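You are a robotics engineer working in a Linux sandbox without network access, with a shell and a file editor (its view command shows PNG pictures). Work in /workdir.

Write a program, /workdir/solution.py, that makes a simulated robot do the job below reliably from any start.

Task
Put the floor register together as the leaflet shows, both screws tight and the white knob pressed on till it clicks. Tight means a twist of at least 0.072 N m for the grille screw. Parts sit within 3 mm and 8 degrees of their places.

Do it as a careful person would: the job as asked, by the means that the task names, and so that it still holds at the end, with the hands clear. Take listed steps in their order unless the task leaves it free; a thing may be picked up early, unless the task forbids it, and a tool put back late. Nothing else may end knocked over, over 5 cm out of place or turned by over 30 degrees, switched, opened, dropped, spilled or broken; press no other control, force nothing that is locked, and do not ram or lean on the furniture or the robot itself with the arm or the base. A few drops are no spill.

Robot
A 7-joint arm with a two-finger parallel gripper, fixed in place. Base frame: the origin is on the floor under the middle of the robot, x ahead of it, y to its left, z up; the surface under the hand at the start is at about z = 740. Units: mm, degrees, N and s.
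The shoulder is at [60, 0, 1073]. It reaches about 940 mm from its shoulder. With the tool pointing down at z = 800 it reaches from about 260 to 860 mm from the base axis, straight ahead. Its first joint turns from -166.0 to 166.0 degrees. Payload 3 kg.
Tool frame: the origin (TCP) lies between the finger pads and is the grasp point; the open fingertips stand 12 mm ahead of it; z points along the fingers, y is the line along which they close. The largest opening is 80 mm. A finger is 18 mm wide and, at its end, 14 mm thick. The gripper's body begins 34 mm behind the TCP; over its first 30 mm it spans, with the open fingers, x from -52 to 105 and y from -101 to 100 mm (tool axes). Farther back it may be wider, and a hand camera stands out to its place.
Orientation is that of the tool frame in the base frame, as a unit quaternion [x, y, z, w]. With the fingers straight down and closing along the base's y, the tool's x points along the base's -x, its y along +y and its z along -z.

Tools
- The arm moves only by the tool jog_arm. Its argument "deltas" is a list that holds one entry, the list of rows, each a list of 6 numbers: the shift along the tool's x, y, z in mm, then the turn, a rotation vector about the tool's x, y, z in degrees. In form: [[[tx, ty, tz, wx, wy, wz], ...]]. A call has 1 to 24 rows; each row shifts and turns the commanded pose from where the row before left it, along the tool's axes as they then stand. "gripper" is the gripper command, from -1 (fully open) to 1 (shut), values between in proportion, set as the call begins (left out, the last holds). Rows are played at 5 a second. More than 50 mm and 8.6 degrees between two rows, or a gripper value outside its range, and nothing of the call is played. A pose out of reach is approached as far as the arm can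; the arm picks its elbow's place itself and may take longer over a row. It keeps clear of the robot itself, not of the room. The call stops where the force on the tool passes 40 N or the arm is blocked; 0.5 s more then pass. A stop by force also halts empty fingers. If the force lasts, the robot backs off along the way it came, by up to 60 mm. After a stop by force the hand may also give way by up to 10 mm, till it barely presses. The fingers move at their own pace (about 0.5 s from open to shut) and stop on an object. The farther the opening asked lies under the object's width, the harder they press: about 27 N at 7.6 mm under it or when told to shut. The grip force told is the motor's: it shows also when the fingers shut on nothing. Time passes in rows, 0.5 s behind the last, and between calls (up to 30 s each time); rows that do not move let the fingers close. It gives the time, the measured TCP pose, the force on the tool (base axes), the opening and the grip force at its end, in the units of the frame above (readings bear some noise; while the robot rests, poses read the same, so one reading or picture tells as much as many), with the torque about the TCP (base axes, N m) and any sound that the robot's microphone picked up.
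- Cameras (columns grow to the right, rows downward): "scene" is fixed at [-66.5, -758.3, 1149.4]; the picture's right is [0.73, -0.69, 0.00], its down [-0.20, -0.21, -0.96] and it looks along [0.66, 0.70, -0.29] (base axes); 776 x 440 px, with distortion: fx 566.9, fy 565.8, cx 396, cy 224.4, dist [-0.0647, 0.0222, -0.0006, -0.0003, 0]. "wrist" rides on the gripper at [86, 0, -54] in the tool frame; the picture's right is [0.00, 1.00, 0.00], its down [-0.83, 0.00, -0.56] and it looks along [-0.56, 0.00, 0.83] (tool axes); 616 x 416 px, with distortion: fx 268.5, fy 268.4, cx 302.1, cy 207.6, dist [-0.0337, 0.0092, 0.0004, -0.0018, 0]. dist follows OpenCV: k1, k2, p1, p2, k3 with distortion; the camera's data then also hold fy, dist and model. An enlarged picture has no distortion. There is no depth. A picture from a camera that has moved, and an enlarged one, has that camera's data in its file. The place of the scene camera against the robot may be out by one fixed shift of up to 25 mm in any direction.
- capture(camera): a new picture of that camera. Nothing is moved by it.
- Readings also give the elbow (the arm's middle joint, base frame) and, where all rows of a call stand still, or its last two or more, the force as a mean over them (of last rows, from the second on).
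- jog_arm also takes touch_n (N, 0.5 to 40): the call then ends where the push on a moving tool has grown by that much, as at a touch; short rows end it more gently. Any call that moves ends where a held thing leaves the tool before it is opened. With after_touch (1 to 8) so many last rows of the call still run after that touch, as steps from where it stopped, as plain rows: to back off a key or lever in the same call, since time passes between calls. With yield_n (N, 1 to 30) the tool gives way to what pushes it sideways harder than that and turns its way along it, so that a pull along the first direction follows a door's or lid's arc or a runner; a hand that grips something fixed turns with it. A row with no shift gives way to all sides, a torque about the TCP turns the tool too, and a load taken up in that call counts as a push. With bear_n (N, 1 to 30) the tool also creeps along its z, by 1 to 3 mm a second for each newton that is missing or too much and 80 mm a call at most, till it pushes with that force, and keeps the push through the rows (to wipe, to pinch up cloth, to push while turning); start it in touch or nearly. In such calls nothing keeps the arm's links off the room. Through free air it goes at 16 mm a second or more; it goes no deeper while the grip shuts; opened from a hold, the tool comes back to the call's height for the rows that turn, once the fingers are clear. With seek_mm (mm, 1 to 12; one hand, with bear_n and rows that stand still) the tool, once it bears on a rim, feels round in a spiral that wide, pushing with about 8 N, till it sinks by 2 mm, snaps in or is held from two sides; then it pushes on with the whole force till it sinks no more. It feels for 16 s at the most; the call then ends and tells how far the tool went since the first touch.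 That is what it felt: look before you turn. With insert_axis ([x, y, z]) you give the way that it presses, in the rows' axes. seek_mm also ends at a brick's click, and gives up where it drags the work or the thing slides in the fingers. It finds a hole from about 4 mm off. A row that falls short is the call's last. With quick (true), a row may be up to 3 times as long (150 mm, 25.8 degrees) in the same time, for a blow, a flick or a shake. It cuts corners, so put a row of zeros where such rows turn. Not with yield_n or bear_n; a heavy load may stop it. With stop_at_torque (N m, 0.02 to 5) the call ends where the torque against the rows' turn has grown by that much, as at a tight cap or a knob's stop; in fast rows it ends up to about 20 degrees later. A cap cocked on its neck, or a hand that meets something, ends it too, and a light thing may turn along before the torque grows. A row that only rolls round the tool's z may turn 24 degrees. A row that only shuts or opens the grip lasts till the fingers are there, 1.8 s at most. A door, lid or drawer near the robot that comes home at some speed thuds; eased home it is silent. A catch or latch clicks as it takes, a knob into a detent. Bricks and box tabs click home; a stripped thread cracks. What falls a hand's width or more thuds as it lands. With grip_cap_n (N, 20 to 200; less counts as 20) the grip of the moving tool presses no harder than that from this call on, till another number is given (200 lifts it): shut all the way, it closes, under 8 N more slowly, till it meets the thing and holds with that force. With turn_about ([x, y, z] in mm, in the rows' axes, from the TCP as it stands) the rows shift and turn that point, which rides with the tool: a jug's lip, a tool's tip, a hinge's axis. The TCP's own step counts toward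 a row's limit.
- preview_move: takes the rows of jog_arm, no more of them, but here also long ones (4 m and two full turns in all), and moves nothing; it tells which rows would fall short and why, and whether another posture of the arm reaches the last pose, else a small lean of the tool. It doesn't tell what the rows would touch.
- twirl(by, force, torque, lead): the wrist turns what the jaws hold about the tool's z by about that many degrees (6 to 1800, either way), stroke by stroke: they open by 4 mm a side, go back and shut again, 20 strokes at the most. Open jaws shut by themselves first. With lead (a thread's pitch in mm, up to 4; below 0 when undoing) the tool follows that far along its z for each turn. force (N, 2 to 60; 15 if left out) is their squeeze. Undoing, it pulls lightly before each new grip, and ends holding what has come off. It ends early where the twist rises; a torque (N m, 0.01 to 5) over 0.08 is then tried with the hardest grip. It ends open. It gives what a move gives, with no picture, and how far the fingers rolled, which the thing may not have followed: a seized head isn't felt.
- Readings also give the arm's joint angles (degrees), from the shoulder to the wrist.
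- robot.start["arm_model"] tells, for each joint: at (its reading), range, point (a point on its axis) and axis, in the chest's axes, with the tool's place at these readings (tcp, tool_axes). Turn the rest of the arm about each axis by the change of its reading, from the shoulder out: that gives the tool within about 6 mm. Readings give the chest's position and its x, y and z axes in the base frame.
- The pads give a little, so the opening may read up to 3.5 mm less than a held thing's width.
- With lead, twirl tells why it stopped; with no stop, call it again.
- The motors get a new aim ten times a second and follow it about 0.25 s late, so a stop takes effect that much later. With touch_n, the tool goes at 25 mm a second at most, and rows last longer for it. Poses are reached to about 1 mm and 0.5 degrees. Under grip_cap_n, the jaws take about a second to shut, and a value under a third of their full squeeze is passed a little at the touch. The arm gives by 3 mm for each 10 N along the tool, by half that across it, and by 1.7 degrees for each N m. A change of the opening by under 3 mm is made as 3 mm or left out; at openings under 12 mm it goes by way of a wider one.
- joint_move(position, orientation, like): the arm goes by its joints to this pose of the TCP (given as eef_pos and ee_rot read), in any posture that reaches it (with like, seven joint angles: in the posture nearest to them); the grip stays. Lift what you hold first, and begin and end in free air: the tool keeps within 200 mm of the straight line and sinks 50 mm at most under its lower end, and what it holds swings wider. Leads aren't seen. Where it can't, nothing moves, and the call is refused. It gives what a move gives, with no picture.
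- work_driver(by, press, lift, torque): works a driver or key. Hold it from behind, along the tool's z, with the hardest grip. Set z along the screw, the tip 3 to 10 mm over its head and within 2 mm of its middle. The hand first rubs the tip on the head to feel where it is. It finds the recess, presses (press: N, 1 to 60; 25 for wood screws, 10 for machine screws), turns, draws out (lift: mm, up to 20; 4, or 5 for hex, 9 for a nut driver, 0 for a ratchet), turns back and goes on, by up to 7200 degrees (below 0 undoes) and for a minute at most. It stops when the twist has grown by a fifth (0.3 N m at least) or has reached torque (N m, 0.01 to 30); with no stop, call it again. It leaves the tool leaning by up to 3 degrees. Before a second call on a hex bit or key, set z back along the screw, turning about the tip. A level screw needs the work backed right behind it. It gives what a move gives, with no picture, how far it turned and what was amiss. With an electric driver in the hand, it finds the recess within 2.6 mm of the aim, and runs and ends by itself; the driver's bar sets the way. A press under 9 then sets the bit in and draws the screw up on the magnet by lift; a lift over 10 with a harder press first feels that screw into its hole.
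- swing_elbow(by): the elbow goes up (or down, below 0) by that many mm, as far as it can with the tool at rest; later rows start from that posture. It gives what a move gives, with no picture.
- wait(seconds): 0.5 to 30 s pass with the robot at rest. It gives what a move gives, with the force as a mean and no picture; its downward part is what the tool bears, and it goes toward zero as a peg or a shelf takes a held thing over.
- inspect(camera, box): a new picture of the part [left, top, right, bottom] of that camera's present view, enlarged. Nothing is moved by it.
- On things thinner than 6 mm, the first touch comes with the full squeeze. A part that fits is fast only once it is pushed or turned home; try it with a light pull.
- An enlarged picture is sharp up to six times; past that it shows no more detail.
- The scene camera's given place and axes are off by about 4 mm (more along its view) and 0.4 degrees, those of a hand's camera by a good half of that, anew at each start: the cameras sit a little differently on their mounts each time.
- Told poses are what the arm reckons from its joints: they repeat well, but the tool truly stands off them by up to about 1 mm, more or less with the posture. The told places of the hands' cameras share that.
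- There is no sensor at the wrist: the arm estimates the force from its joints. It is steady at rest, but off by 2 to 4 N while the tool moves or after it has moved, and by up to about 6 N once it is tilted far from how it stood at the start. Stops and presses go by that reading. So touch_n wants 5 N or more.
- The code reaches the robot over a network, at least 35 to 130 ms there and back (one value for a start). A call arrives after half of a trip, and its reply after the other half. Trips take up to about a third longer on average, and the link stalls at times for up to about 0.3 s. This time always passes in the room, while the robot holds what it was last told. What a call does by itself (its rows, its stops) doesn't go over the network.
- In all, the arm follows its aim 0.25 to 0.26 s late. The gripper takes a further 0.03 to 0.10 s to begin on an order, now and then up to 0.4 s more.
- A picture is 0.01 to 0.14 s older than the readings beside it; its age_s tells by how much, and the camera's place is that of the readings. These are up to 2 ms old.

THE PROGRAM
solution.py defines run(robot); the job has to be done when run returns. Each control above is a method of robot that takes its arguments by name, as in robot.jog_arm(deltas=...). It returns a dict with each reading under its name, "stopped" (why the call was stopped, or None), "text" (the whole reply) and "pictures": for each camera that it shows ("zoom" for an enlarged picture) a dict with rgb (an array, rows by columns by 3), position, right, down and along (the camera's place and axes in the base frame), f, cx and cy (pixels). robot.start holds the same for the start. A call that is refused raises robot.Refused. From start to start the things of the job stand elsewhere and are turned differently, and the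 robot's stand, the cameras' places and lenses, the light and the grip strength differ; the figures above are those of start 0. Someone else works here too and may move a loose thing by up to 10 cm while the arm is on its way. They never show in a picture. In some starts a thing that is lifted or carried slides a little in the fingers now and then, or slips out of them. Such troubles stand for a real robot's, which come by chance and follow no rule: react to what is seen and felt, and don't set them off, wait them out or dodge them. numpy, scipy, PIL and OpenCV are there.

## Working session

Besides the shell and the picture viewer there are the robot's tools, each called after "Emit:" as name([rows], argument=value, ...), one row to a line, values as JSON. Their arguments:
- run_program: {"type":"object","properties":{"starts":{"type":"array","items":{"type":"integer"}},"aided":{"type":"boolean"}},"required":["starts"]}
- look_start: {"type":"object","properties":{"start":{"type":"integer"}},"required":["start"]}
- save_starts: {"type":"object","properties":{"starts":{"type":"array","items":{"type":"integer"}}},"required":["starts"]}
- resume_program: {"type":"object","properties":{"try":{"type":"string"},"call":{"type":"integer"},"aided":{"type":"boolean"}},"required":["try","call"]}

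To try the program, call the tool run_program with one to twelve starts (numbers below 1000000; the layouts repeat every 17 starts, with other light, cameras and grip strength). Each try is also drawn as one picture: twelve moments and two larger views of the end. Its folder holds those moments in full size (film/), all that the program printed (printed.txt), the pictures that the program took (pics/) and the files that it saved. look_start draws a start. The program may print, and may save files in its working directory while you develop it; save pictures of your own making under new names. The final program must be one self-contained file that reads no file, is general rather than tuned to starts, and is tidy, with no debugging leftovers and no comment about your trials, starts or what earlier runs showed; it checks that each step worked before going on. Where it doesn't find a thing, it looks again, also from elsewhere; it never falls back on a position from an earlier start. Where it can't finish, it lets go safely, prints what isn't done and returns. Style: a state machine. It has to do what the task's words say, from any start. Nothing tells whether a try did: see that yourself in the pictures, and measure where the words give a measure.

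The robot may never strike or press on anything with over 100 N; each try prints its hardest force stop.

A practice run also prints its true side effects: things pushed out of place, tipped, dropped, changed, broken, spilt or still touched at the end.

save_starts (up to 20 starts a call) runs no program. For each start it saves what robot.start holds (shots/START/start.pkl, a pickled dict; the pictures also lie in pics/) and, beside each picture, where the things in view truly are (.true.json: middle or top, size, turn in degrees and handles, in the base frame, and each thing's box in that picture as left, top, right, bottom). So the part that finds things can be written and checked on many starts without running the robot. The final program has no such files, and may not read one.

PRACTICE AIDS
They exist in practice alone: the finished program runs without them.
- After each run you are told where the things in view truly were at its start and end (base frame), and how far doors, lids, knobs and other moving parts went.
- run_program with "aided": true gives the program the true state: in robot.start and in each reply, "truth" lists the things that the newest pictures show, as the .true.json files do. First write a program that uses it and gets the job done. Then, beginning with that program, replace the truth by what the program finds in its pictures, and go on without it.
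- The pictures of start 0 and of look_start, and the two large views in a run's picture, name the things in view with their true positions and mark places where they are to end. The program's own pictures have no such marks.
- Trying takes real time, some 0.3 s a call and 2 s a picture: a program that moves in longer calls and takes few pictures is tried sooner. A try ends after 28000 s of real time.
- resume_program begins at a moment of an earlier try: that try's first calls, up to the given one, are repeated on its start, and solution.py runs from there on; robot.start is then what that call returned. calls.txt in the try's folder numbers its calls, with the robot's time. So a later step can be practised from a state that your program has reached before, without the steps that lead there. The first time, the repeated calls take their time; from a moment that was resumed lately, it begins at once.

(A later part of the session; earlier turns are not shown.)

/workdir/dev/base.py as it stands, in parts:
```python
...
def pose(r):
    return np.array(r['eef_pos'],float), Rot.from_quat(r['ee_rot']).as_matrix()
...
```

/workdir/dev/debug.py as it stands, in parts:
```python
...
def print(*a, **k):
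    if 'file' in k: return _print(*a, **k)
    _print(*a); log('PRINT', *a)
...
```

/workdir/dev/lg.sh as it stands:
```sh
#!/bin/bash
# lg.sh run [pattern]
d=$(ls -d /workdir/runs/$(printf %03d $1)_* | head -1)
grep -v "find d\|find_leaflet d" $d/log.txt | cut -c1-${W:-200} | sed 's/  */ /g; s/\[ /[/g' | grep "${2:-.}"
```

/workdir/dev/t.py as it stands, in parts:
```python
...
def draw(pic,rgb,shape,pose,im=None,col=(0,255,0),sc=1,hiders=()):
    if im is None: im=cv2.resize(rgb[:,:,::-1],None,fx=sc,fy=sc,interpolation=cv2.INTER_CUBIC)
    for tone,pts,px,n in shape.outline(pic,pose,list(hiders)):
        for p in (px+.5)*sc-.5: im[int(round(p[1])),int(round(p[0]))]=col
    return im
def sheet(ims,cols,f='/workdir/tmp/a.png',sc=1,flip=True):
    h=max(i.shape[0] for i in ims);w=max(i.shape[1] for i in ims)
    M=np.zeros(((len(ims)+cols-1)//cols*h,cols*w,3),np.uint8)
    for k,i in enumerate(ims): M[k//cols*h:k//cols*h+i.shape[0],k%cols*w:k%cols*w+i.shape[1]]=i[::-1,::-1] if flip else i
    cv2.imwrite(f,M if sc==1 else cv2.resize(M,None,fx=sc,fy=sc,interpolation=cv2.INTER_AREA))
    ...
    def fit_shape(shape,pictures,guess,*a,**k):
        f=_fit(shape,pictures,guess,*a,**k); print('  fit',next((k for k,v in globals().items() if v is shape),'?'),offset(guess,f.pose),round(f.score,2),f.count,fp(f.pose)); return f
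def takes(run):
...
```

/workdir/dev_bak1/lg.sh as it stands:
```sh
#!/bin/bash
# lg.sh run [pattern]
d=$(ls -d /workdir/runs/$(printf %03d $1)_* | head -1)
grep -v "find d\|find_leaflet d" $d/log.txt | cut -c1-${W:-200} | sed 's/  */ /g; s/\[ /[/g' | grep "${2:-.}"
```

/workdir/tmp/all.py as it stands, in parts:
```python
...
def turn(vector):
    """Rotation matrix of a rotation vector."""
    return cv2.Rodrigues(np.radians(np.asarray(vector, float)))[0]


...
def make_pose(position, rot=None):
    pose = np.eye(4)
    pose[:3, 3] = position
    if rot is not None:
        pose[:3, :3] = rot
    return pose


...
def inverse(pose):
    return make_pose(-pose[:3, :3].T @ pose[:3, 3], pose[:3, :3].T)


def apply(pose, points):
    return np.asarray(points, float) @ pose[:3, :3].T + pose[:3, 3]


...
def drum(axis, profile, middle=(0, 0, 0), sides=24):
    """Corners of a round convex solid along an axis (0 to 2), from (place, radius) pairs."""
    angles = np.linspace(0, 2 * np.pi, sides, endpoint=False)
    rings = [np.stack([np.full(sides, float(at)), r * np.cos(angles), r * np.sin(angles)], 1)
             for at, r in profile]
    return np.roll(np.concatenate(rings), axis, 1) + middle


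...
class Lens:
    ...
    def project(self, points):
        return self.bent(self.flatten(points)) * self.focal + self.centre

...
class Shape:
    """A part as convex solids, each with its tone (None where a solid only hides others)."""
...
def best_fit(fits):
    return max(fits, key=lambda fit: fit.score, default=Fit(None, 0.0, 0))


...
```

```bash
cd /workdir && W=360 dev/lg.sh 38 | grep -v "jog_arm {'touch_n': [568]" | cut -c1-330
```

```text
[245 0s] STEP clear_screws
[256 397s] fit#1 SCREW locate_screw[0.96, 0.96, 0.97, 0.97] d [0.33 1.33 -1.53 0. -17.62 -12.85] score 0.97 n 286 at [463.84 -13.41 742.73] -87.8
[256 397s] locate [70.5 -81. 6. ] -> (array([64.55, -80.51, 2.73]), array([0.04, -0.99, -0.15]))
[267 414s] fit#2 SCREW locate_screw[0.96, 0.96, 0.96, 0.95] d [0.48 -0.48 2.92 -0. 17.3 3.34] score 0.96 n 312 at [622.23 -387.69 742.24] -131.7
[267 414s] locate [442.63 69.75 6. ] -> (array([438.81, 77.94, 2.24]), array([-0.66, -0.74, -0.14]))
[270 422s] feel [-0. -0. -31.] False h 29.3 aim [-0.75 0.59 2.8 ] F [-1.6, -1.2, 1.8]
[274 426s] settle 4 miss [-0.34 0.39 0.2 -0.11 0.23 0.12] aim [-0.87 0.66 2.6 ] j [-14. 20. 7. 153. -18. 7. 10.]
[275 429s] feel [-0. -0. -16.5] True h 12.3 aim [0. 0. 0.] F [-0.8, 0.2, 1.7]
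[277 432s] feel [5. -0. -0.] True h 13.7 aim [0. 0. 0.] F [-1.0, -0.7, 0.6]
[278 433s] feel [-0. -0. -2.5] False h 12.1 aim [0.1 0. 0.9] F [-1.6, -1.6, 3.8]
[279 435s] grip 0 -> 19.2 30.6
[283 445s] feel [-0. -0. -20.] True h 12.1 aim [0. 0. 0.] F [-1.2, -1.5, -0.5]
[284 446s] grip 31.2 -> 31.2 0.0
[286 449s] STEP clear_screws
[286 449s] STEP take_grille
[289 455s] fit#3 GRILLE_RIM refit d [0.12 -1.12 -0.78 0. 0. 0.01] score 1.00 n 400 at [353.69 73.32 739.22] -87.7
[292 461s] fit#4 GRILLE refit d [0.7 0.93 -0.34 0. 0. 0.1 ] score 0.78 n 892 at [354.64 72.66 738.88] -87.6
[294 465s] feel [-0. -0. -57.34] False h 17.9 aim [-0.21 -1.06 0.02] F [-0.9, -1.2, 1.5]
[296 468s] settle 2 miss [0.16 0.05 -0.48 -0.17 0.32 0.07] aim [-0.24 -1.22 0.14] j [16. 17. -5. 168. -13. -5. 112.]
[297 469s] grip 0 -> 21.8 31.3
[298 472s] STEP seat_grille
[303 482s] fit#5 ? check_hold[0.48, 0.4, 0.34, 0.48] d [0.15 0.3 -0.29 -0.24 0.46 -0.04] score 0.48 n 620 at [545.74 50.89 817.59] 89.8
[303 482s] held grille [0.17 0.3 15.71] x [-57.3 -0.04 0.7 ] y [-0.04 57.3 0.24]
[306 486s] settle 3 miss [-0.12 0.18 -0.2 -0.24 -0.05 -0.19] aim [-0.34 2.03 -0.81] j [9. 18. -3. 139. 4. 22. -87.]
[307 488s] feel [-0. -0. -14.] False h 64.5 aim [0.09 1.94 2.19] F [-2.5, -1.1, 4.2]
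[308 491s] grip 34 -> 33.9 0.0
[310 494s] STEP check_grille
[313 500s] fit#6 GRILLE_RIM check_grille d [-0.85 -0.04 -0.92 0. 0. -0.18] score 1.00 n 400 at [544.32 51.99 789.08] -90.2
[313 500s] STEP take_screw
[319 510s] fit#7 SCREW locate_screw[0.97, 0.97, 0.97, 0.97] d [0.05 1.03 -1.05 -0. -17.25 -11.38] score 0.97 n 319 at [621.51 -387.74 743.15] -131.4
[319 510s] locate [443.61 73.66 1.3 ] -> (array([438.86, 77.21, 3.15]), array([-0.65, -0.74, -0.16]))
[322 515s] fit#8 SCREW refit d [0.68 0.03 0. -0. -0. -0.86] score 0.79 n 195 at [621.08 -388.26 744.29] -132.2
[323 516s] grip 18 -> 17.9 0.1
[325 519s] feel [-0. -0. -21.] False h 26.6 aim [-0.74 -0.18 -1.56] F [-0.8, -2.1, 0.7]
[327 521s] settle 2 miss [-0.08 -0.55 0. -0.29 0.01 0. ] aim [-0.76 -0.75 -1.64] j [-7. 58. -26. 84. -14. 54. -62.]
[328 524s] feel [-0. -0. -16.5] True h 14.6 aim [0. 0. 0.] F [-0.8, -0.9, 2.0]
[329 526s] grip 0 -> 7.9 30.6
[330 527s] STEP swing_screw
[333 537s] settle 1 miss [0.37 -0.12 0.51 -0.08 -0.24 0.03] aim [0.37 -0.12 0.51] j [24. 25. -37. 135. 32. 29. 51.]
[336 541s] fit#9 HOLE find_hole[1.0, 0.99, 1.0] d [1.35 0.39 0. 0. 0. 0. ] score 1.00 n 83 at [545.13 -110.62 801. ] 0.0
[337 543s] STEP drop_screw_in
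[340 546s] fit#10 ? check_hold[1.0, 1.0, 0.57, 1.0] d [-0.47 -0.2 0.13 0. 0.55 -0.12] score 1.00 n 135 at [544.35 -111.11 811.27] -82.2
[340 546s] held screw [-3.05 0.16 9.72] x [-0.55 0.12 57.3 ] y [-0. -57.3 0.12]
[340 546s] fit#11 HOLE find_hole[0.93, 0.93, 0.93] d [1.27 0.58 0. 0. 0. 0. ] score 0.93 n 68 at [545.04 -110.43 801. ] 0.0
[344 551s] settle 4 miss [0.22 -0.39 0.35 0.04 -0.02 0.19] aim [0.4 -0.65 0.81] j [28. 22. -38. 136. 30. 29. 56.]
[345 554s] feel [-0. -0. -15.] True h 77.2 aim [0. 0. 0.] F [-2.1, -1.5, 0.8]
[345 554s] depth 11.549480239285572 [0.12 -0.72 -11.55]
[346 556s] grip 18 -> 17.8 0.1
[348 558s] STEP run_in_screw
[351 566s] settle 2 miss [-0.1 -0.11 0.5 0.04 0.25 -0.08] aim [0.88 -0.94 1.3 ] j [5. 18. -16. 138. 12. 25. -55.]
[352 569s] feel [-0. -0. -16.] True h 73.5 aim [0. 0. 0.] F [-0.9, -1.4, 1.0]
[354 629s] twirl {'by': 1800, 'force': 15} -> None [544.5 -111.9 814.2] F [-1.6 -1.5 -1. ] w 15.0 ... mean force: [-1.69, -1.52, -1.24] | torque: [0.06, -0.17, 0.05] | finger_force: 0.1 | joint angles: [31.7, 26.9, -40.3, 135.3, 37.5, 28.7, 118.5] | fingers rolled: 1090.0 | strokes: 7
[355 696s] twirl {'by': 1160.0, 'force': 15} -> None [544.4 -113.2 813.4] F [-0.5 -0.6 -1.7] w 15.0 ... mean force: [-0.59, -0.45, -1.7] | torque: [-0.11, -0.05, -0.23] | finger_force: 0.0 | joint angles: [32.1, 27.4, -41.0, 135.1, 39.9, 29.2, 118.3] | fingers rolled: 1080.0 | strokes: 7
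[360 705s] fit#12 HEAD measure_head[0.93, 0.93, 0.35] d [0.48 -2.17 -0.76 0. 0. 0. ] score 0.93 n 108 at [544.29 -112.61 802.52] 0.0
[360 705s] STEP take_screw
[366 715s] fit#13 SCREW locate_screw[0.99, 0.99, 0.79, 0.99] d [0.74 0.64 -3.28 -0. -35.27 -6.22] score 0.99 n 318 at [394.33 -169.38 743.44] -155.9
[366 715s] locate [223.25 -155.81 3.19] -> (array([220.53, -150. , 3.44]), array([-0.9 , -0.4 , -0.17]))
[369 718s] fit#14 SCREW refit d [0.92 -0.04 0. 0. 0. -0.3 ] score 1.00 n 195 at [393.48 -169.71 744.26] -156.2
[370 720s] grip 18 -> 17.9 0.1
[372 723s] feel [-0. -0. -21.] False h 27.9 aim [-0.74 -0.57 0.19] F [0.8, -1.0, 1.7]
[374 725s] settle 2 miss [0.01 0.42 0.35 -0.02 -0.24 0.25] aim [-0.68 -0.12 0.66] j [15. 23. -33. 149. -2. 27. -40.]
[375 728s] feel [-0. -0. -16.5] True h 14.5 aim [0. 0. 0.] F [-0.2, -0.8, 2.5]
[376 729s] grip 0 -> 7.9 30.6
[377 731s] STEP swing_screw
[379 738s] settle 1 miss [-0.28 -0.68 -0.25 -0.08 -0.08 -0.13] aim [-0.28 -0.68 -0.25] j [35. 25. -7. 128. 6. 28. -67.]
[382 744s] fit#15 HOLE find_hole[0.88, 0.88, 0.88] d [-0.15 -2.36 0. 0. 0. 0. ] score 0.88 n 85 at [544.72 212.62 801. ] 0.0
[383 746s] STEP drop_screw_in
[386 748s] fit#16 ? check_hold[0.68, 0.58, 0.64, 0.7] d [4.08 -0.4 0.12 0. -1.94 -0.36] score 0.70 n 136 at [544.36 214.5 805.65] -98.1
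[386 748s] held screw [-1.35 0.28 14.16] x [1.94 0.36 57.27] y [0.01 -57.3 0.36]
[386 748s] fit#17 HOLE find_hole[0.87, 0.87, 0.44] d [-0.44 -2.49 0. 0. 0. 0. ] score 0.87 n 68 at [544.43 212.49 801. ] 0.0
[387 750s] settle 1 miss [-0.36 0.39 0.2 -0.29 -0.15 0.04] aim [-0.36 0.39 0.2 ] j [31. 20. -7. 132. 8. 27. -73.]
[388 753s] feel [-0. -0. -15.] False h 81.2 aim [0.36 0.39 0.58] F [0.2, 0.0, 1.1]
[388 753s] depth 11.911710793227485 [0.51 0.2 -11.91]
[389 755s] grip 18 -> 17.9 0.0
[391 758s] STEP run_in_screw
[393 761s] settle 1 miss [-0.07 0.33 0.1 0.1 0.06 -0.15] aim [-0.07 0.33 0.1 ] j [37. 22. -12. 131. 10. 28. -50.]
[394 764s] feel [-0. -0. -16.] False h 73.0 aim [0.63 -0.09 1.5 ] F [-0.3, -2.2, 5.5]
[396 805s] twirl {'by': 1800, 'force': 15} -> the grip shut on nothing [544.1 213. 818.3] F [0.4 -1.3 -0.7] w 3.2 ... mean force: [0.86, -0.66, -0.15] | torque: [0.0, 0.06, -0.14] | finger_force: 19.0 | joint angles: [21.0, 22.5, 2.5, 131.4, -2.8, 25.9, -39.8] | fingers rolled: 540.0 | strokes: 4 | stopped: the grip shut on noth
[401 812s] fit#18 HEAD measure_head[0.66, 0.67, 0.66] d [1.66 1.37 -0.58 0. 0. 0. ] score 0.67 n 108 at [543.85 213.87 803.84] 0.0
[401 812s] STEP take_driver
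[404 818s] fit#19 DRIVER_CAPS refit d [0.27 1.12 0. 0. 0. -0.94] score 0.92 n 101 at [322.62 -213.34 756.16] -85.4
[408 829s] feel [-0. -0. -57.] False h 17.4 aim [2.42 -1.59 -0.29] F [0.0, -1.7, -0.2]
[410 831s] settle 2 miss [0.51 0.01 0.08 -0.13 -0.06 -0.21] aim [2.73 -1.38 0.16] j [3. 22. -30. 156. -122. 28. 3.]
[411 833s] grip 0 -> 32.8 30.3
[412 835s] STEP align_driver
[415 847s] feel [-0. -0. -40.] True h 168.5 aim [0. 0. 0.] F [0.0, -0.6, -0.7]
[419 860s] feel [-0. -0. -40.] True h 178.7 aim [0. 0. 0.] F [-1.3, -0.9, -0.1]
[422 863s] fit#20 DRIVER_NOSE align_driver[0.61, 0.59, 0.6, 0.18, 0.63, 0.26] d [-0.09 0.1 0.01 0. -1.41 0.68] score 0.63 n 104 at [344.49 -280.11 963.58] -150.3
[424 870s] feel [-0. -0. -40.] True h 164.6 aim [0. 0. 0.] F [-1.8, -1.4, 1.8]
[428 880s] feel [-0. -0. -40.] True h 178.1 aim [0. 0. 0.] F [-0.5, -2.0, -0.4]
[431 883s] fit#21 DRIVER_NOSE align_driver[0.52, 0.63, 0.52, 0.6, 0.55, 0.42] d [0.1 0.19 5.14 -0. 2.94 -0.57] score 0.63 n 92 at [338.98 -278.95 963.17] 18.6
[433 889s] feel [-0. -0. -40.] True h 166.0 aim [0. 0. 0.] F [0.8, -1.8, 2.7]
[437 899s] feel [-0. -0. -40.] True h 178.5 aim [0. 0. 0.] F [0.7, 0.2, 1.2]
[440 902s] fit#22 DRIVER_NOSE align_driver[0.57, 0.58, 0.57, 0.58, 0.58, 0.63] d [-0.02 0.06 -0.21 -0. -5.93 -0.11] score 0.63 n 98 at [344.37 -278.29 963.24] 69.2
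[440 902s] STEP tighten_screw
[443 906s] fit#23 HEAD tighten_screw d [0. -1.11 -0.17 0. 0. 0. ] score 1.00 n 59 at [544.12 -113.71 802.52] 0.0
[445 909s] settle 2 miss [0.28 -0.1 0.12 0.1 0.06 -0. ] aim [0.46 -0.37 0.55] j [20. -3. -32. 134. -2. 48. -70.]
[446 939s] work_driver {'by': 1440, 'press': 10, 'lift': 4, 'torque': 0.15} -> the bit has found no recess [544.1 -113.5 987.3] F [-1.1 -0.9 5.4] w 31.5 ... mean force: [-0.92, -0.75, 4.94] | torque: [-0.08, 0.14, -0.18] | finger_force: 31.0 | joint angles: [17.0, -3.0, -30.5, 135.3, -0.3, 46.5, -60.0] | turned: 0.0 | stopped: t
[446 939s] tip height 7.869849295190079
[448 943s] STEP align_driver
[450 949s] feel [-0. -0. -40.] True h 185.0 aim [0. 0. 0.] F [-0.7, -1.4, 1.3]
[453 952s] fit#24 DRIVER_NOSE align_driver[0.72, 0.72, 0.72, 0.72, 0.73, 0.7] d [-0.1 -0.2 1.09 0. 3.56 -0.37] score 0.73 n 97 at [641.99 -170.06 963.67] 43.5
[453 952s] STEP tighten_screw
[456 956s] fit#25 HEAD tighten_screw d [0. -1.09 -0.25 0. 0. 0. ] score 1.00 n 59 at [544.03 -113.7 803. ] 0.0
[458 959s] settle 2 miss [-0.41 0.03 0.18 -0.06 0.1 0.1 ] aim [-0.86 -0.96 -0.45] j [14. -3. -27. 134. -2. 49. -70.]
[459 969s] work_driver {'by': 1440, 'press': 10, 'lift': 4, 'torque': 0.15} -> the twist has grown [544.2 -113.5 987.2] F [-0.6 -1.3 -0.6] w 31.5 ... torque: [-0.18, -0.13, 0.02] | finger_force: 30.8 | joint angles: [12.3, -3.0, -25.7, 135.5, -0.4, 46.0, -46.0] | turned: 5.0 | stopped: the twist has grown
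[459 969s] tip height 1.318774093077991
[461 973s] STEP align_driver
[463 982s] feel [-0. -0. -40.] True h 185.0 aim [0. 0. 0.] F [0.4, -1.3, 1.7]
[466 984s] fit#26 DRIVER_NOSE align_driver[0.62, 0.62, 0.62, 0.62, 0.63, 0.58] d [-0.09 0.06 0.27 0. 2.7 -0.05] score 0.63 n 97 at [644.65 -226.53 962.95] 94.8
[466 984s] STEP tighten_screw
[469 990s] fit#27 HEAD tighten_screw d [0. -0.71 -0.17 0. 0. 0. ] score 0.56 n 59 at [543.67 213.16 803.84] 0.0
[471 994s] settle 2 miss [-0.39 -0.02 -0.04 0. -0.16 -0.01] aim [0.19 -1.81 -1.88] j [29. 2. -5. 127. 0. 51. -67.]
[472 1030s] work_driver {'by': 1440, 'press': 10, 'lift': 4, 'torque': 0.15} -> the bit has found no recess [542.9 213.6 984.4] F [-1.4 -0.8 -0.7] w 31.5 ... torque: [-0.18, -0.38, -0.06] | finger_force: 30.9 | joint angles: [28.3, 2.9, -4.1, 128.6, -2.0, 48.7, 77.5] | turned: 71.0 | stopped: the bit has found no recess
[472 1030s] tip height -1.5945111887576786
[474 1034s] STEP align_driver
[477 1045s] feel [-0. -0. -40.] True h 184.8 aim [0. 0. 0.] F [-0.6, -0.9, 0.3]
[480 1048s] fit#28 DRIVER_NOSE align_driver[0.63, 0.62, 0.63, 0.62, 0.63, 0.63] d [-0.08 0.02 -0.29 -0. 0.19 -0.42] score 0.63 n 97 at [445.64 325.01 963.66] 158.8
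[480 1048s] STEP tighten_screw
[483 1052s] fit#29 HEAD tighten_screw d [0. 4.92 0.91 0. 0. 0. ] score 0.42 n 50 at [544.75 218.79 803.68] 0.0
[485 1055s] settle 2 miss [0.33 -0.1 -0.17 -0.08 -0.08 -0.01] aim [0.77 -0.19 0.05] j [29. 3. -5. 126. 0. 50. -67.]
[486 1118s] work_driver {'by': 1440, 'press': 10, 'lift': 4, 'torque': 0.15} -> the bit has found no recess [543.7 220. 985.6] F [0.7 -0.8 0.8] w 31.5 ... mean force: [-0.25, -1.04, 1.43] | torque: [0.0, 0.23, -0.05] | finger_force: 31.2 | joint angles: [22.8, 2.9, 1.4, 128.6, 1.4, 47.8, -56.3] | turned: 0.0 | stopped: the bit h
[486 1118s] tip height -0.054690137711418174
[488 1122s] STEP align_driver
[490 1130s] feel [-0. -0. -40.] True h 184.5 aim [0. 0. 0.] F [0.2, -1.2, 1.3]
[493 1133s] fit#30 DRIVER_NOSE align_driver[0.71, 0.71, 0.71, 0.71, 0.71, 0.7] d [-0.12 -0.27 0.13 -0. -1.31 0.02] score 0.71 n 99 at [647.17 271.04 963.32] -100.5
[493 1133s] STEP tighten_screw
[496 1137s] fit#31 HEAD tighten_screw d [0. -0.76 -0.4 0. 0. 0. ] score 0.34 n 59 at [543.44 213.11 803.68] 0.0
[501 1143s] settle 5 miss [0.62 -0.2 -0.14 0.08 -0.08 -0.01] aim [-0.14 -0.09 -0.61] j [21. 3. 4. 127. -0. 51. -66.]
[502 1206s] work_driver {'by': 1440, 'press': 10, 'lift': 4, 'torque': 0.15} -> the bit has found no recess [544.2 216.8 978.3] F [-0.6 -1.5 -0.2] w 31.5 ... mean force: [-0.54, -1.01, 2.89] | torque: [0.04, -0.17, -0.03] | finger_force: 30.9 | joint angles: [17.9, 3.4, 6.1, 129.2, 0.3, 46.5, -59.4] | turned: 0.0 | stopped: the 
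[502 1206s] tip height -7.099900196057661
[504 1210s] STEP align_driver
[506 1217s] feel [-0. -0. -40.] True h 184.2 aim [0. 0. 0.] F [-0.1, -0.6, 0.7]
[509 1220s] fit#32 DRIVER_NOSE align_driver[0.57, 0.57, 0.57, 0.58, 0.56, 0.58] d [-0.06 0.21 -0.56 0. -2.37 0.58] score 0.58 n 95 at [598.18 329. 963.16] -128.6
[509 1220s] STEP tighten_screw
[512 1223s] fit#33 HEAD tighten_screw d [0. -1.07 -0.21 0. 0. 0. ] score 0.31 n 59 at [543.64 212.8 803.68] 0.0
[517 1230s] settle 5 miss [-0.94 0.41 0.17 0.16 0.33 0.15] aim [-1.74 -0.66 -0.55] j [16. 2. 8. 127. -0. 50. -67.]
[518 1292s] work_driver {'by': 1440, 'press': 10, 'lift': 4, 'torque': 0.15} -> the bit has found no recess [544.2 218.8 977.7] F [0. -2.1 0.3] w 31.5 ... mean force: [-0.38, -1.12, 2.5] | torque: [0.12, 0.07, -0.15] | finger_force: 31.5 | joint angles: [14.4, 3.5, 9.8, 129.4, 0.3, 45.9, -66.5] | turned: 0.0 | stopped: the bit h
[518 1292s] tip height -7.438773083696333
[520 1296s] STEP align_driver
[522 1303s] feel [-0. -0. -40.] True h 183.8 aim [0. 0. 0.] F [0.5, -1.1, 2.4]
[525 1306s] fit#34 DRIVER_NOSE align_driver[0.63, 0.63, 0.63, 0.63, 0.63, 0.63] d [-0.04 -0.07 0.21 -0. -1.08 -0.68] score 0.63 n 99 at [543.94 325.95 963.41] -128.2
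[525 1306s] STEP tighten_screw
[528 1310s] fit#35 HEAD tighten_screw d [0. -0.83 0.04 0. 0. 0. ] score 0.34 n 59 at [543.89 213.04 803.68] 0.0
[530 1313s] settle 2 miss [0.03 -0.06 0.03 0.08 -0.08 -0.01] aim [0.85 0.49 0.26] j [14. 3. 11. 127. -1. 50. -66.]
[531 1375s] work_driver {'by': 1440, 'press': 10, 'lift': 4, 'torque': 0.15} -> the bit has found no recess [545.2 215. 977.5] F [0.3 -1.1 -1.3] w 31.5 ... mean force: [-0.51, -1.24, 2.42] | torque: [0.04, 0.0, -0.03] | finger_force: 30.9 | joint angles: [13.4, 3.6, 10.3, 129.2, 0.7, 46.5, -61.7] | turned: 0.0 | stopped: the bit
[531 1375s] tip height -7.2945703825112105
[533 1379s] STEP align_driver
[535 1386s] feel [-0. -0. -40.] True h 183.6 aim [0. 0. 0.] F [-0.5, -2.2, 0.4]
[538 1389s] fit#36 DRIVER_NOSE align_driver[0.63, 0.63, 0.62, 0.62, 0.64, 0.63] d [-0.05 -0.04 0.03 0. 4.06 0.51] score 0.64 n 95 at [596.83 329.79 962.98] -165.7
[538 1389s] STEP tighten_screw
[541 1393s] fit#37 HEAD tighten_screw d [0. -1.02 -0.23 0. 0. 0. ] score 0.27 n 59 at [543.62 212.85 803.68] 0.0
[546 1399s] settle 5 miss [-0.53 0.09 0.22 -0.16 -0. -0.01] aim [0.15 -0.48 0.51] j [13. 2. 12. 127. -1. 50. -66.]
[547 1447s] work_driver {'by': 1440, 'press': 10, 'lift': 4, 'torque': 0.15} -> the bit has found no recess [546.6 215.6 981.5] F [-1.2 -1.8 6.8] w 31.1 ... mean force: [-0.97, -1.75, 5.48] | torque: [-0.2, -0.04, -0.07] | finger_force: 31.0 | joint angles: [10.8, 4.3, 12.9, 127.2, 0.3, 49.5, -130.2] | turned: 0.0 | stopped: the
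[547 1447s] tip height -3.1225717565881723
[549 1451s] STEP align_driver
[551 1459s] feel [-0. -0. -40.] True h 188.1 aim [0. 0. 0.] F [-1.7, -1.2, 2.2]
[554 1462s] fit#38 DRIVER_NOSE align_driver[0.55, 0.55, 0.55, 0.55, 0.55, 0.56] d [-0.06 0.04 -0.28 -0. -5.6 -0.67] score 0.56 n 97 at [494.51 327.47 962.54] 140.3
[554 1462s] STEP tighten_screw
[557 1465s] fit#39 HEAD tighten_screw d [0. -1.98 -0.41 0. 0. 0. ] score 0.28 n 58 at [543.44 211.89 803.68] 0.0
[558 1467s] settle 1 miss [0.4 0.33 -0.17 0.08 -0.24 -0.01] aim [0.4 0.33 -0.17] j [9. 2. 15. 126. -1. 51. -66.]
[559 1530s] work_driver {'by': 1440, 'press': 10, 'lift': 4, 'torque': 0.15} -> the bit has found no recess [545.3 213.1 981.5] F [-1.1 -2. -0.3] w 31.1 ... mean force: [-0.35, -1.03, 2.92] | torque: [0.0, 0.01, 0.03] | finger_force: 31.0 | joint angles: [10.3, 3.0, 13.3, 129.4, 0.0, 46.6, -61.0] | turned: 0.0 | stopped: the bit
[559 1530s] tip height -8.374940284879813
[562 1535s] STEP return_driver
[564 1542s] jog_arm {} -> stopped in row 5: the held thing left the tool; the commanded pose is now the measured one thud [326.3 -266.1 916.7] F [-1.8 -1.2 -3. ] w 0.0 
[564 1542s] TROUBLE return_driver the arm stopped: stopped in row 5: the held thing left the tool; the commanded pose is now the measured one
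[564 1542s] PRINT recover: the arm stopped: stopped in row 5: the held thing left the tool; the commanded pose is now the measured one
```

View /workdir/runs/038_start1/film.png

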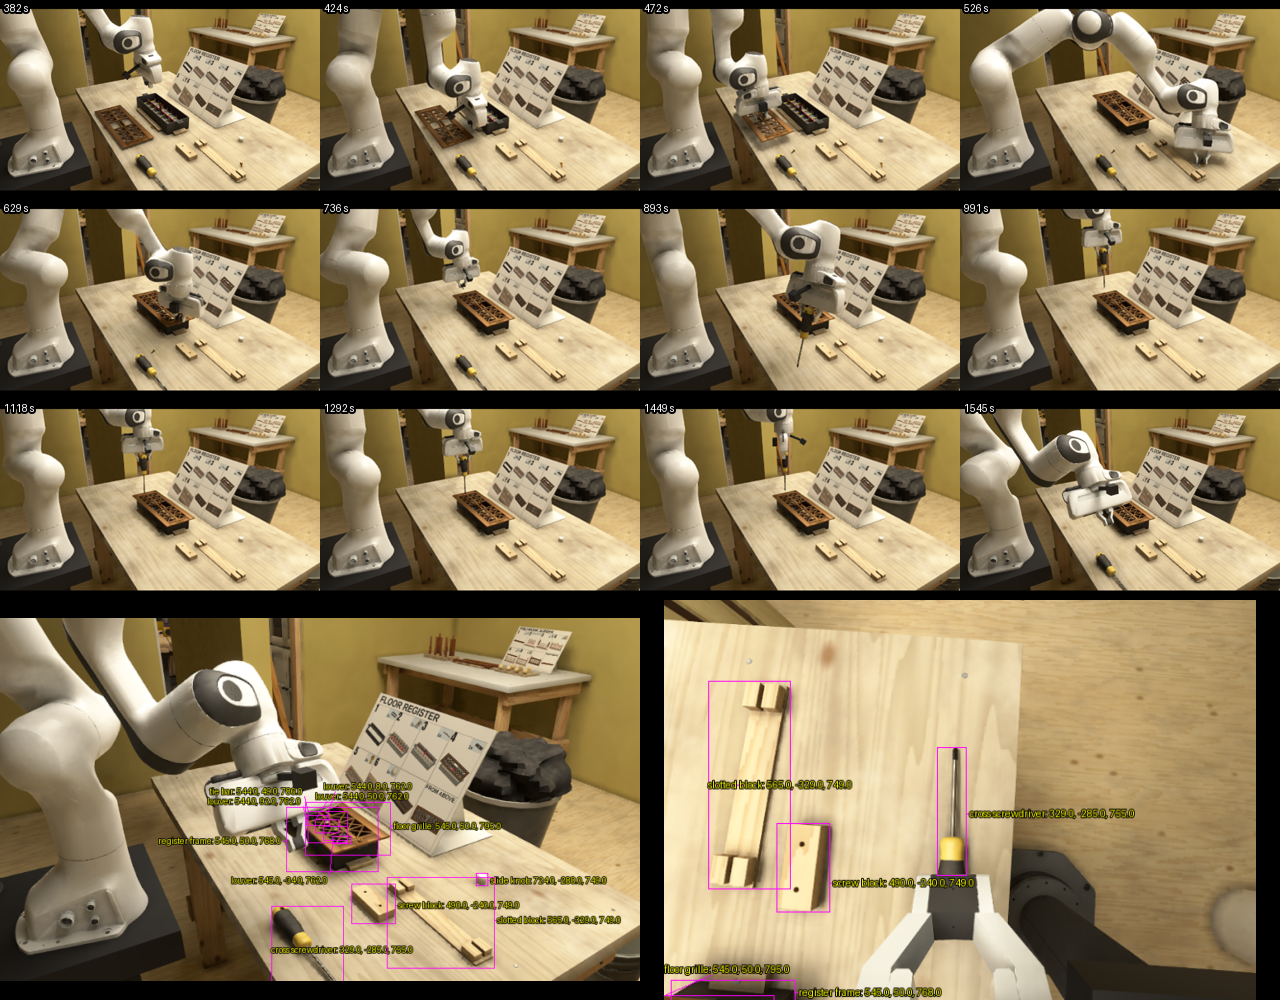

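```bash
cd /workdir && python3 - <<'EOF'
import cv2,glob,numpy as np
ims=[]
for n in (15,16,18,27,20,21,22,24,23):
    im=cv2.imread(glob.glob(f'runs/038*/fit{n:03d}*')[0]); cv2.putText(im,str(n),(5,20),0,.7,(255,0,255),2); ims.append(im)
cv2.imwrite('tmp/a.png',np.vstack([np.hstack(ims[i:i+3]) for i in (0,3,6)]))
EOF
```

```text
(no output)
```

View /workdir/tmp/a.png

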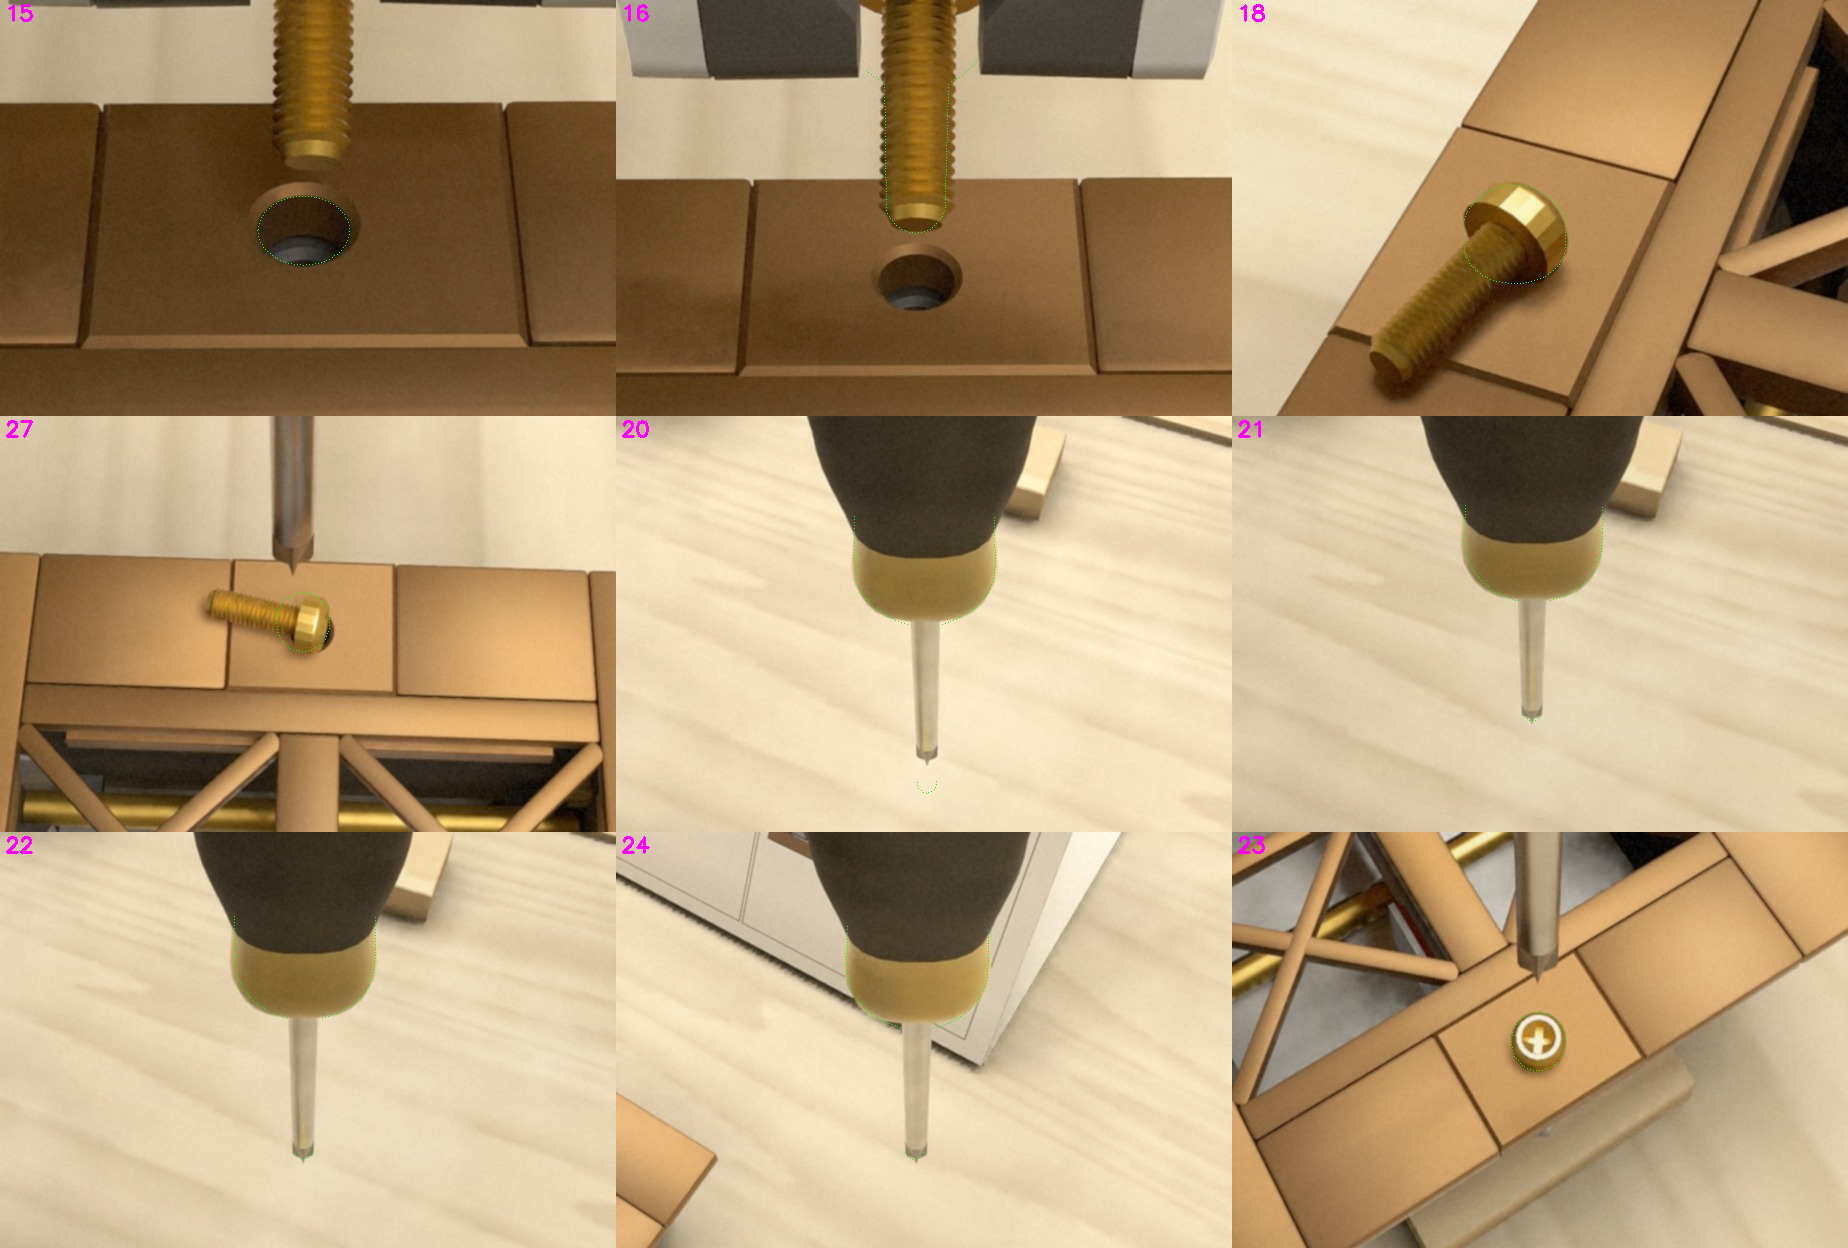

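```bash
cd /workdir && cat > tmp/o.py <<'EOF'
exec(open('/workdir/dev/t.py').read())
P=takes(38); ims=[]
BIT=Shape((None,drum(0,[(-100,2.7),(-14,2.7)])),("shade",drum(0,[(-13,2.8),(-5,2.8),(0,0.4)])))
for p in P:
    if p.step not in('align_driver','tighten_screw'): continue
    L=178.5 if p.call<450 else 185
    fits=[fit_shape(BIT,[p],p.hand@make_pose([x,0,L],turn([0,-90,0])),(0,1.5,1.0,0,0,0),1.5,slack=.3) for x in np.arange(-24,25,1.5)]
    f=best_fit(fits); loc=apply(inverse(p.hand),f.pose[:3,3])
    far=[g.score for g in fits if np.linalg.norm(g.pose[:3,3]-f.pose[:3,3])>2.5]
    print(p.call,p.step,loc,round(f.score,2),f.count,'second',round(max(far),2))
    im=draw(p,p.rgb,BIT,f.pose); c=p.project(f.pose[:3,3]).astype(int); im=np.pad(im,((100,100),(100,100),(0,0)))[c[1]+30:c[1]+170,c[0]+30:c[0]+170]
    ims.append(cv2.resize(im,None,fx=2,fy=2,interpolation=cv2.INTER_CUBIC))
sheet(ims,6)
EOF
python3 tmp/o.py
```

```text
422 align_driver [  3.99  -2.52 178.5 ] 0.73 15 second 0.4
431 align_driver [ -8.99  -0.2  178.5 ] 0.73 15 second 0.31
440 align_driver [  4.54  -0.62 178.5 ] 0.73 15 second 0.38
443 tighten_screw [  5.22   0.46 178.5 ] 0.67 33 second 0.62
453 align_driver [  3.7    0.31 185.  ] 0.62 16 second 0.31
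456 tighten_screw [ 15.25   0.04 185.  ] 0.68 31 second 0.65
466 align_driver [  5.25   1.04 185.  ] 0.69 16 second 0.31
469 tighten_screw [ 17.92  -1.62 185.  ] 0.87 31 second 0.81
480 align_driver [  4.17   2.43 185.  ] 0.62 16 second 0.31
483 tighten_screw [ 11.13  -1.57 185.  ] 0.81 31 second 0.66
493 align_driver [  8.25   2.25 185.  ] 0.73 15 second 0.31
496 tighten_screw [ 20.37   1.81 185.  ] 0.87 31 second 0.69
509 align_driver [  5.76   0.35 185.  ] 0.73 15 second 0.33
512 tighten_screw [ 18.75  -0.05 185.  ] 0.9 30 second 0.66
525 align_driver [  8.88   2.3  185.  ] 0.67 15 second 0.27
528 tighten_screw [ 22.56   1.25 185.  ] 0.9 30 second 0.65
538 align_driver [  5.79   1.28 185.  ] 0.73 15 second 0.33
541 tighten_screw [ 18.86   0.12 185.  ] 0.87 31 second 0.72
554 align_driver [  6.     2.68 185.  ] 0.73 15 second 0.31
557 tighten_screw [ 18.07   2.15 185.  ] 1.0 31 second 0.44
```

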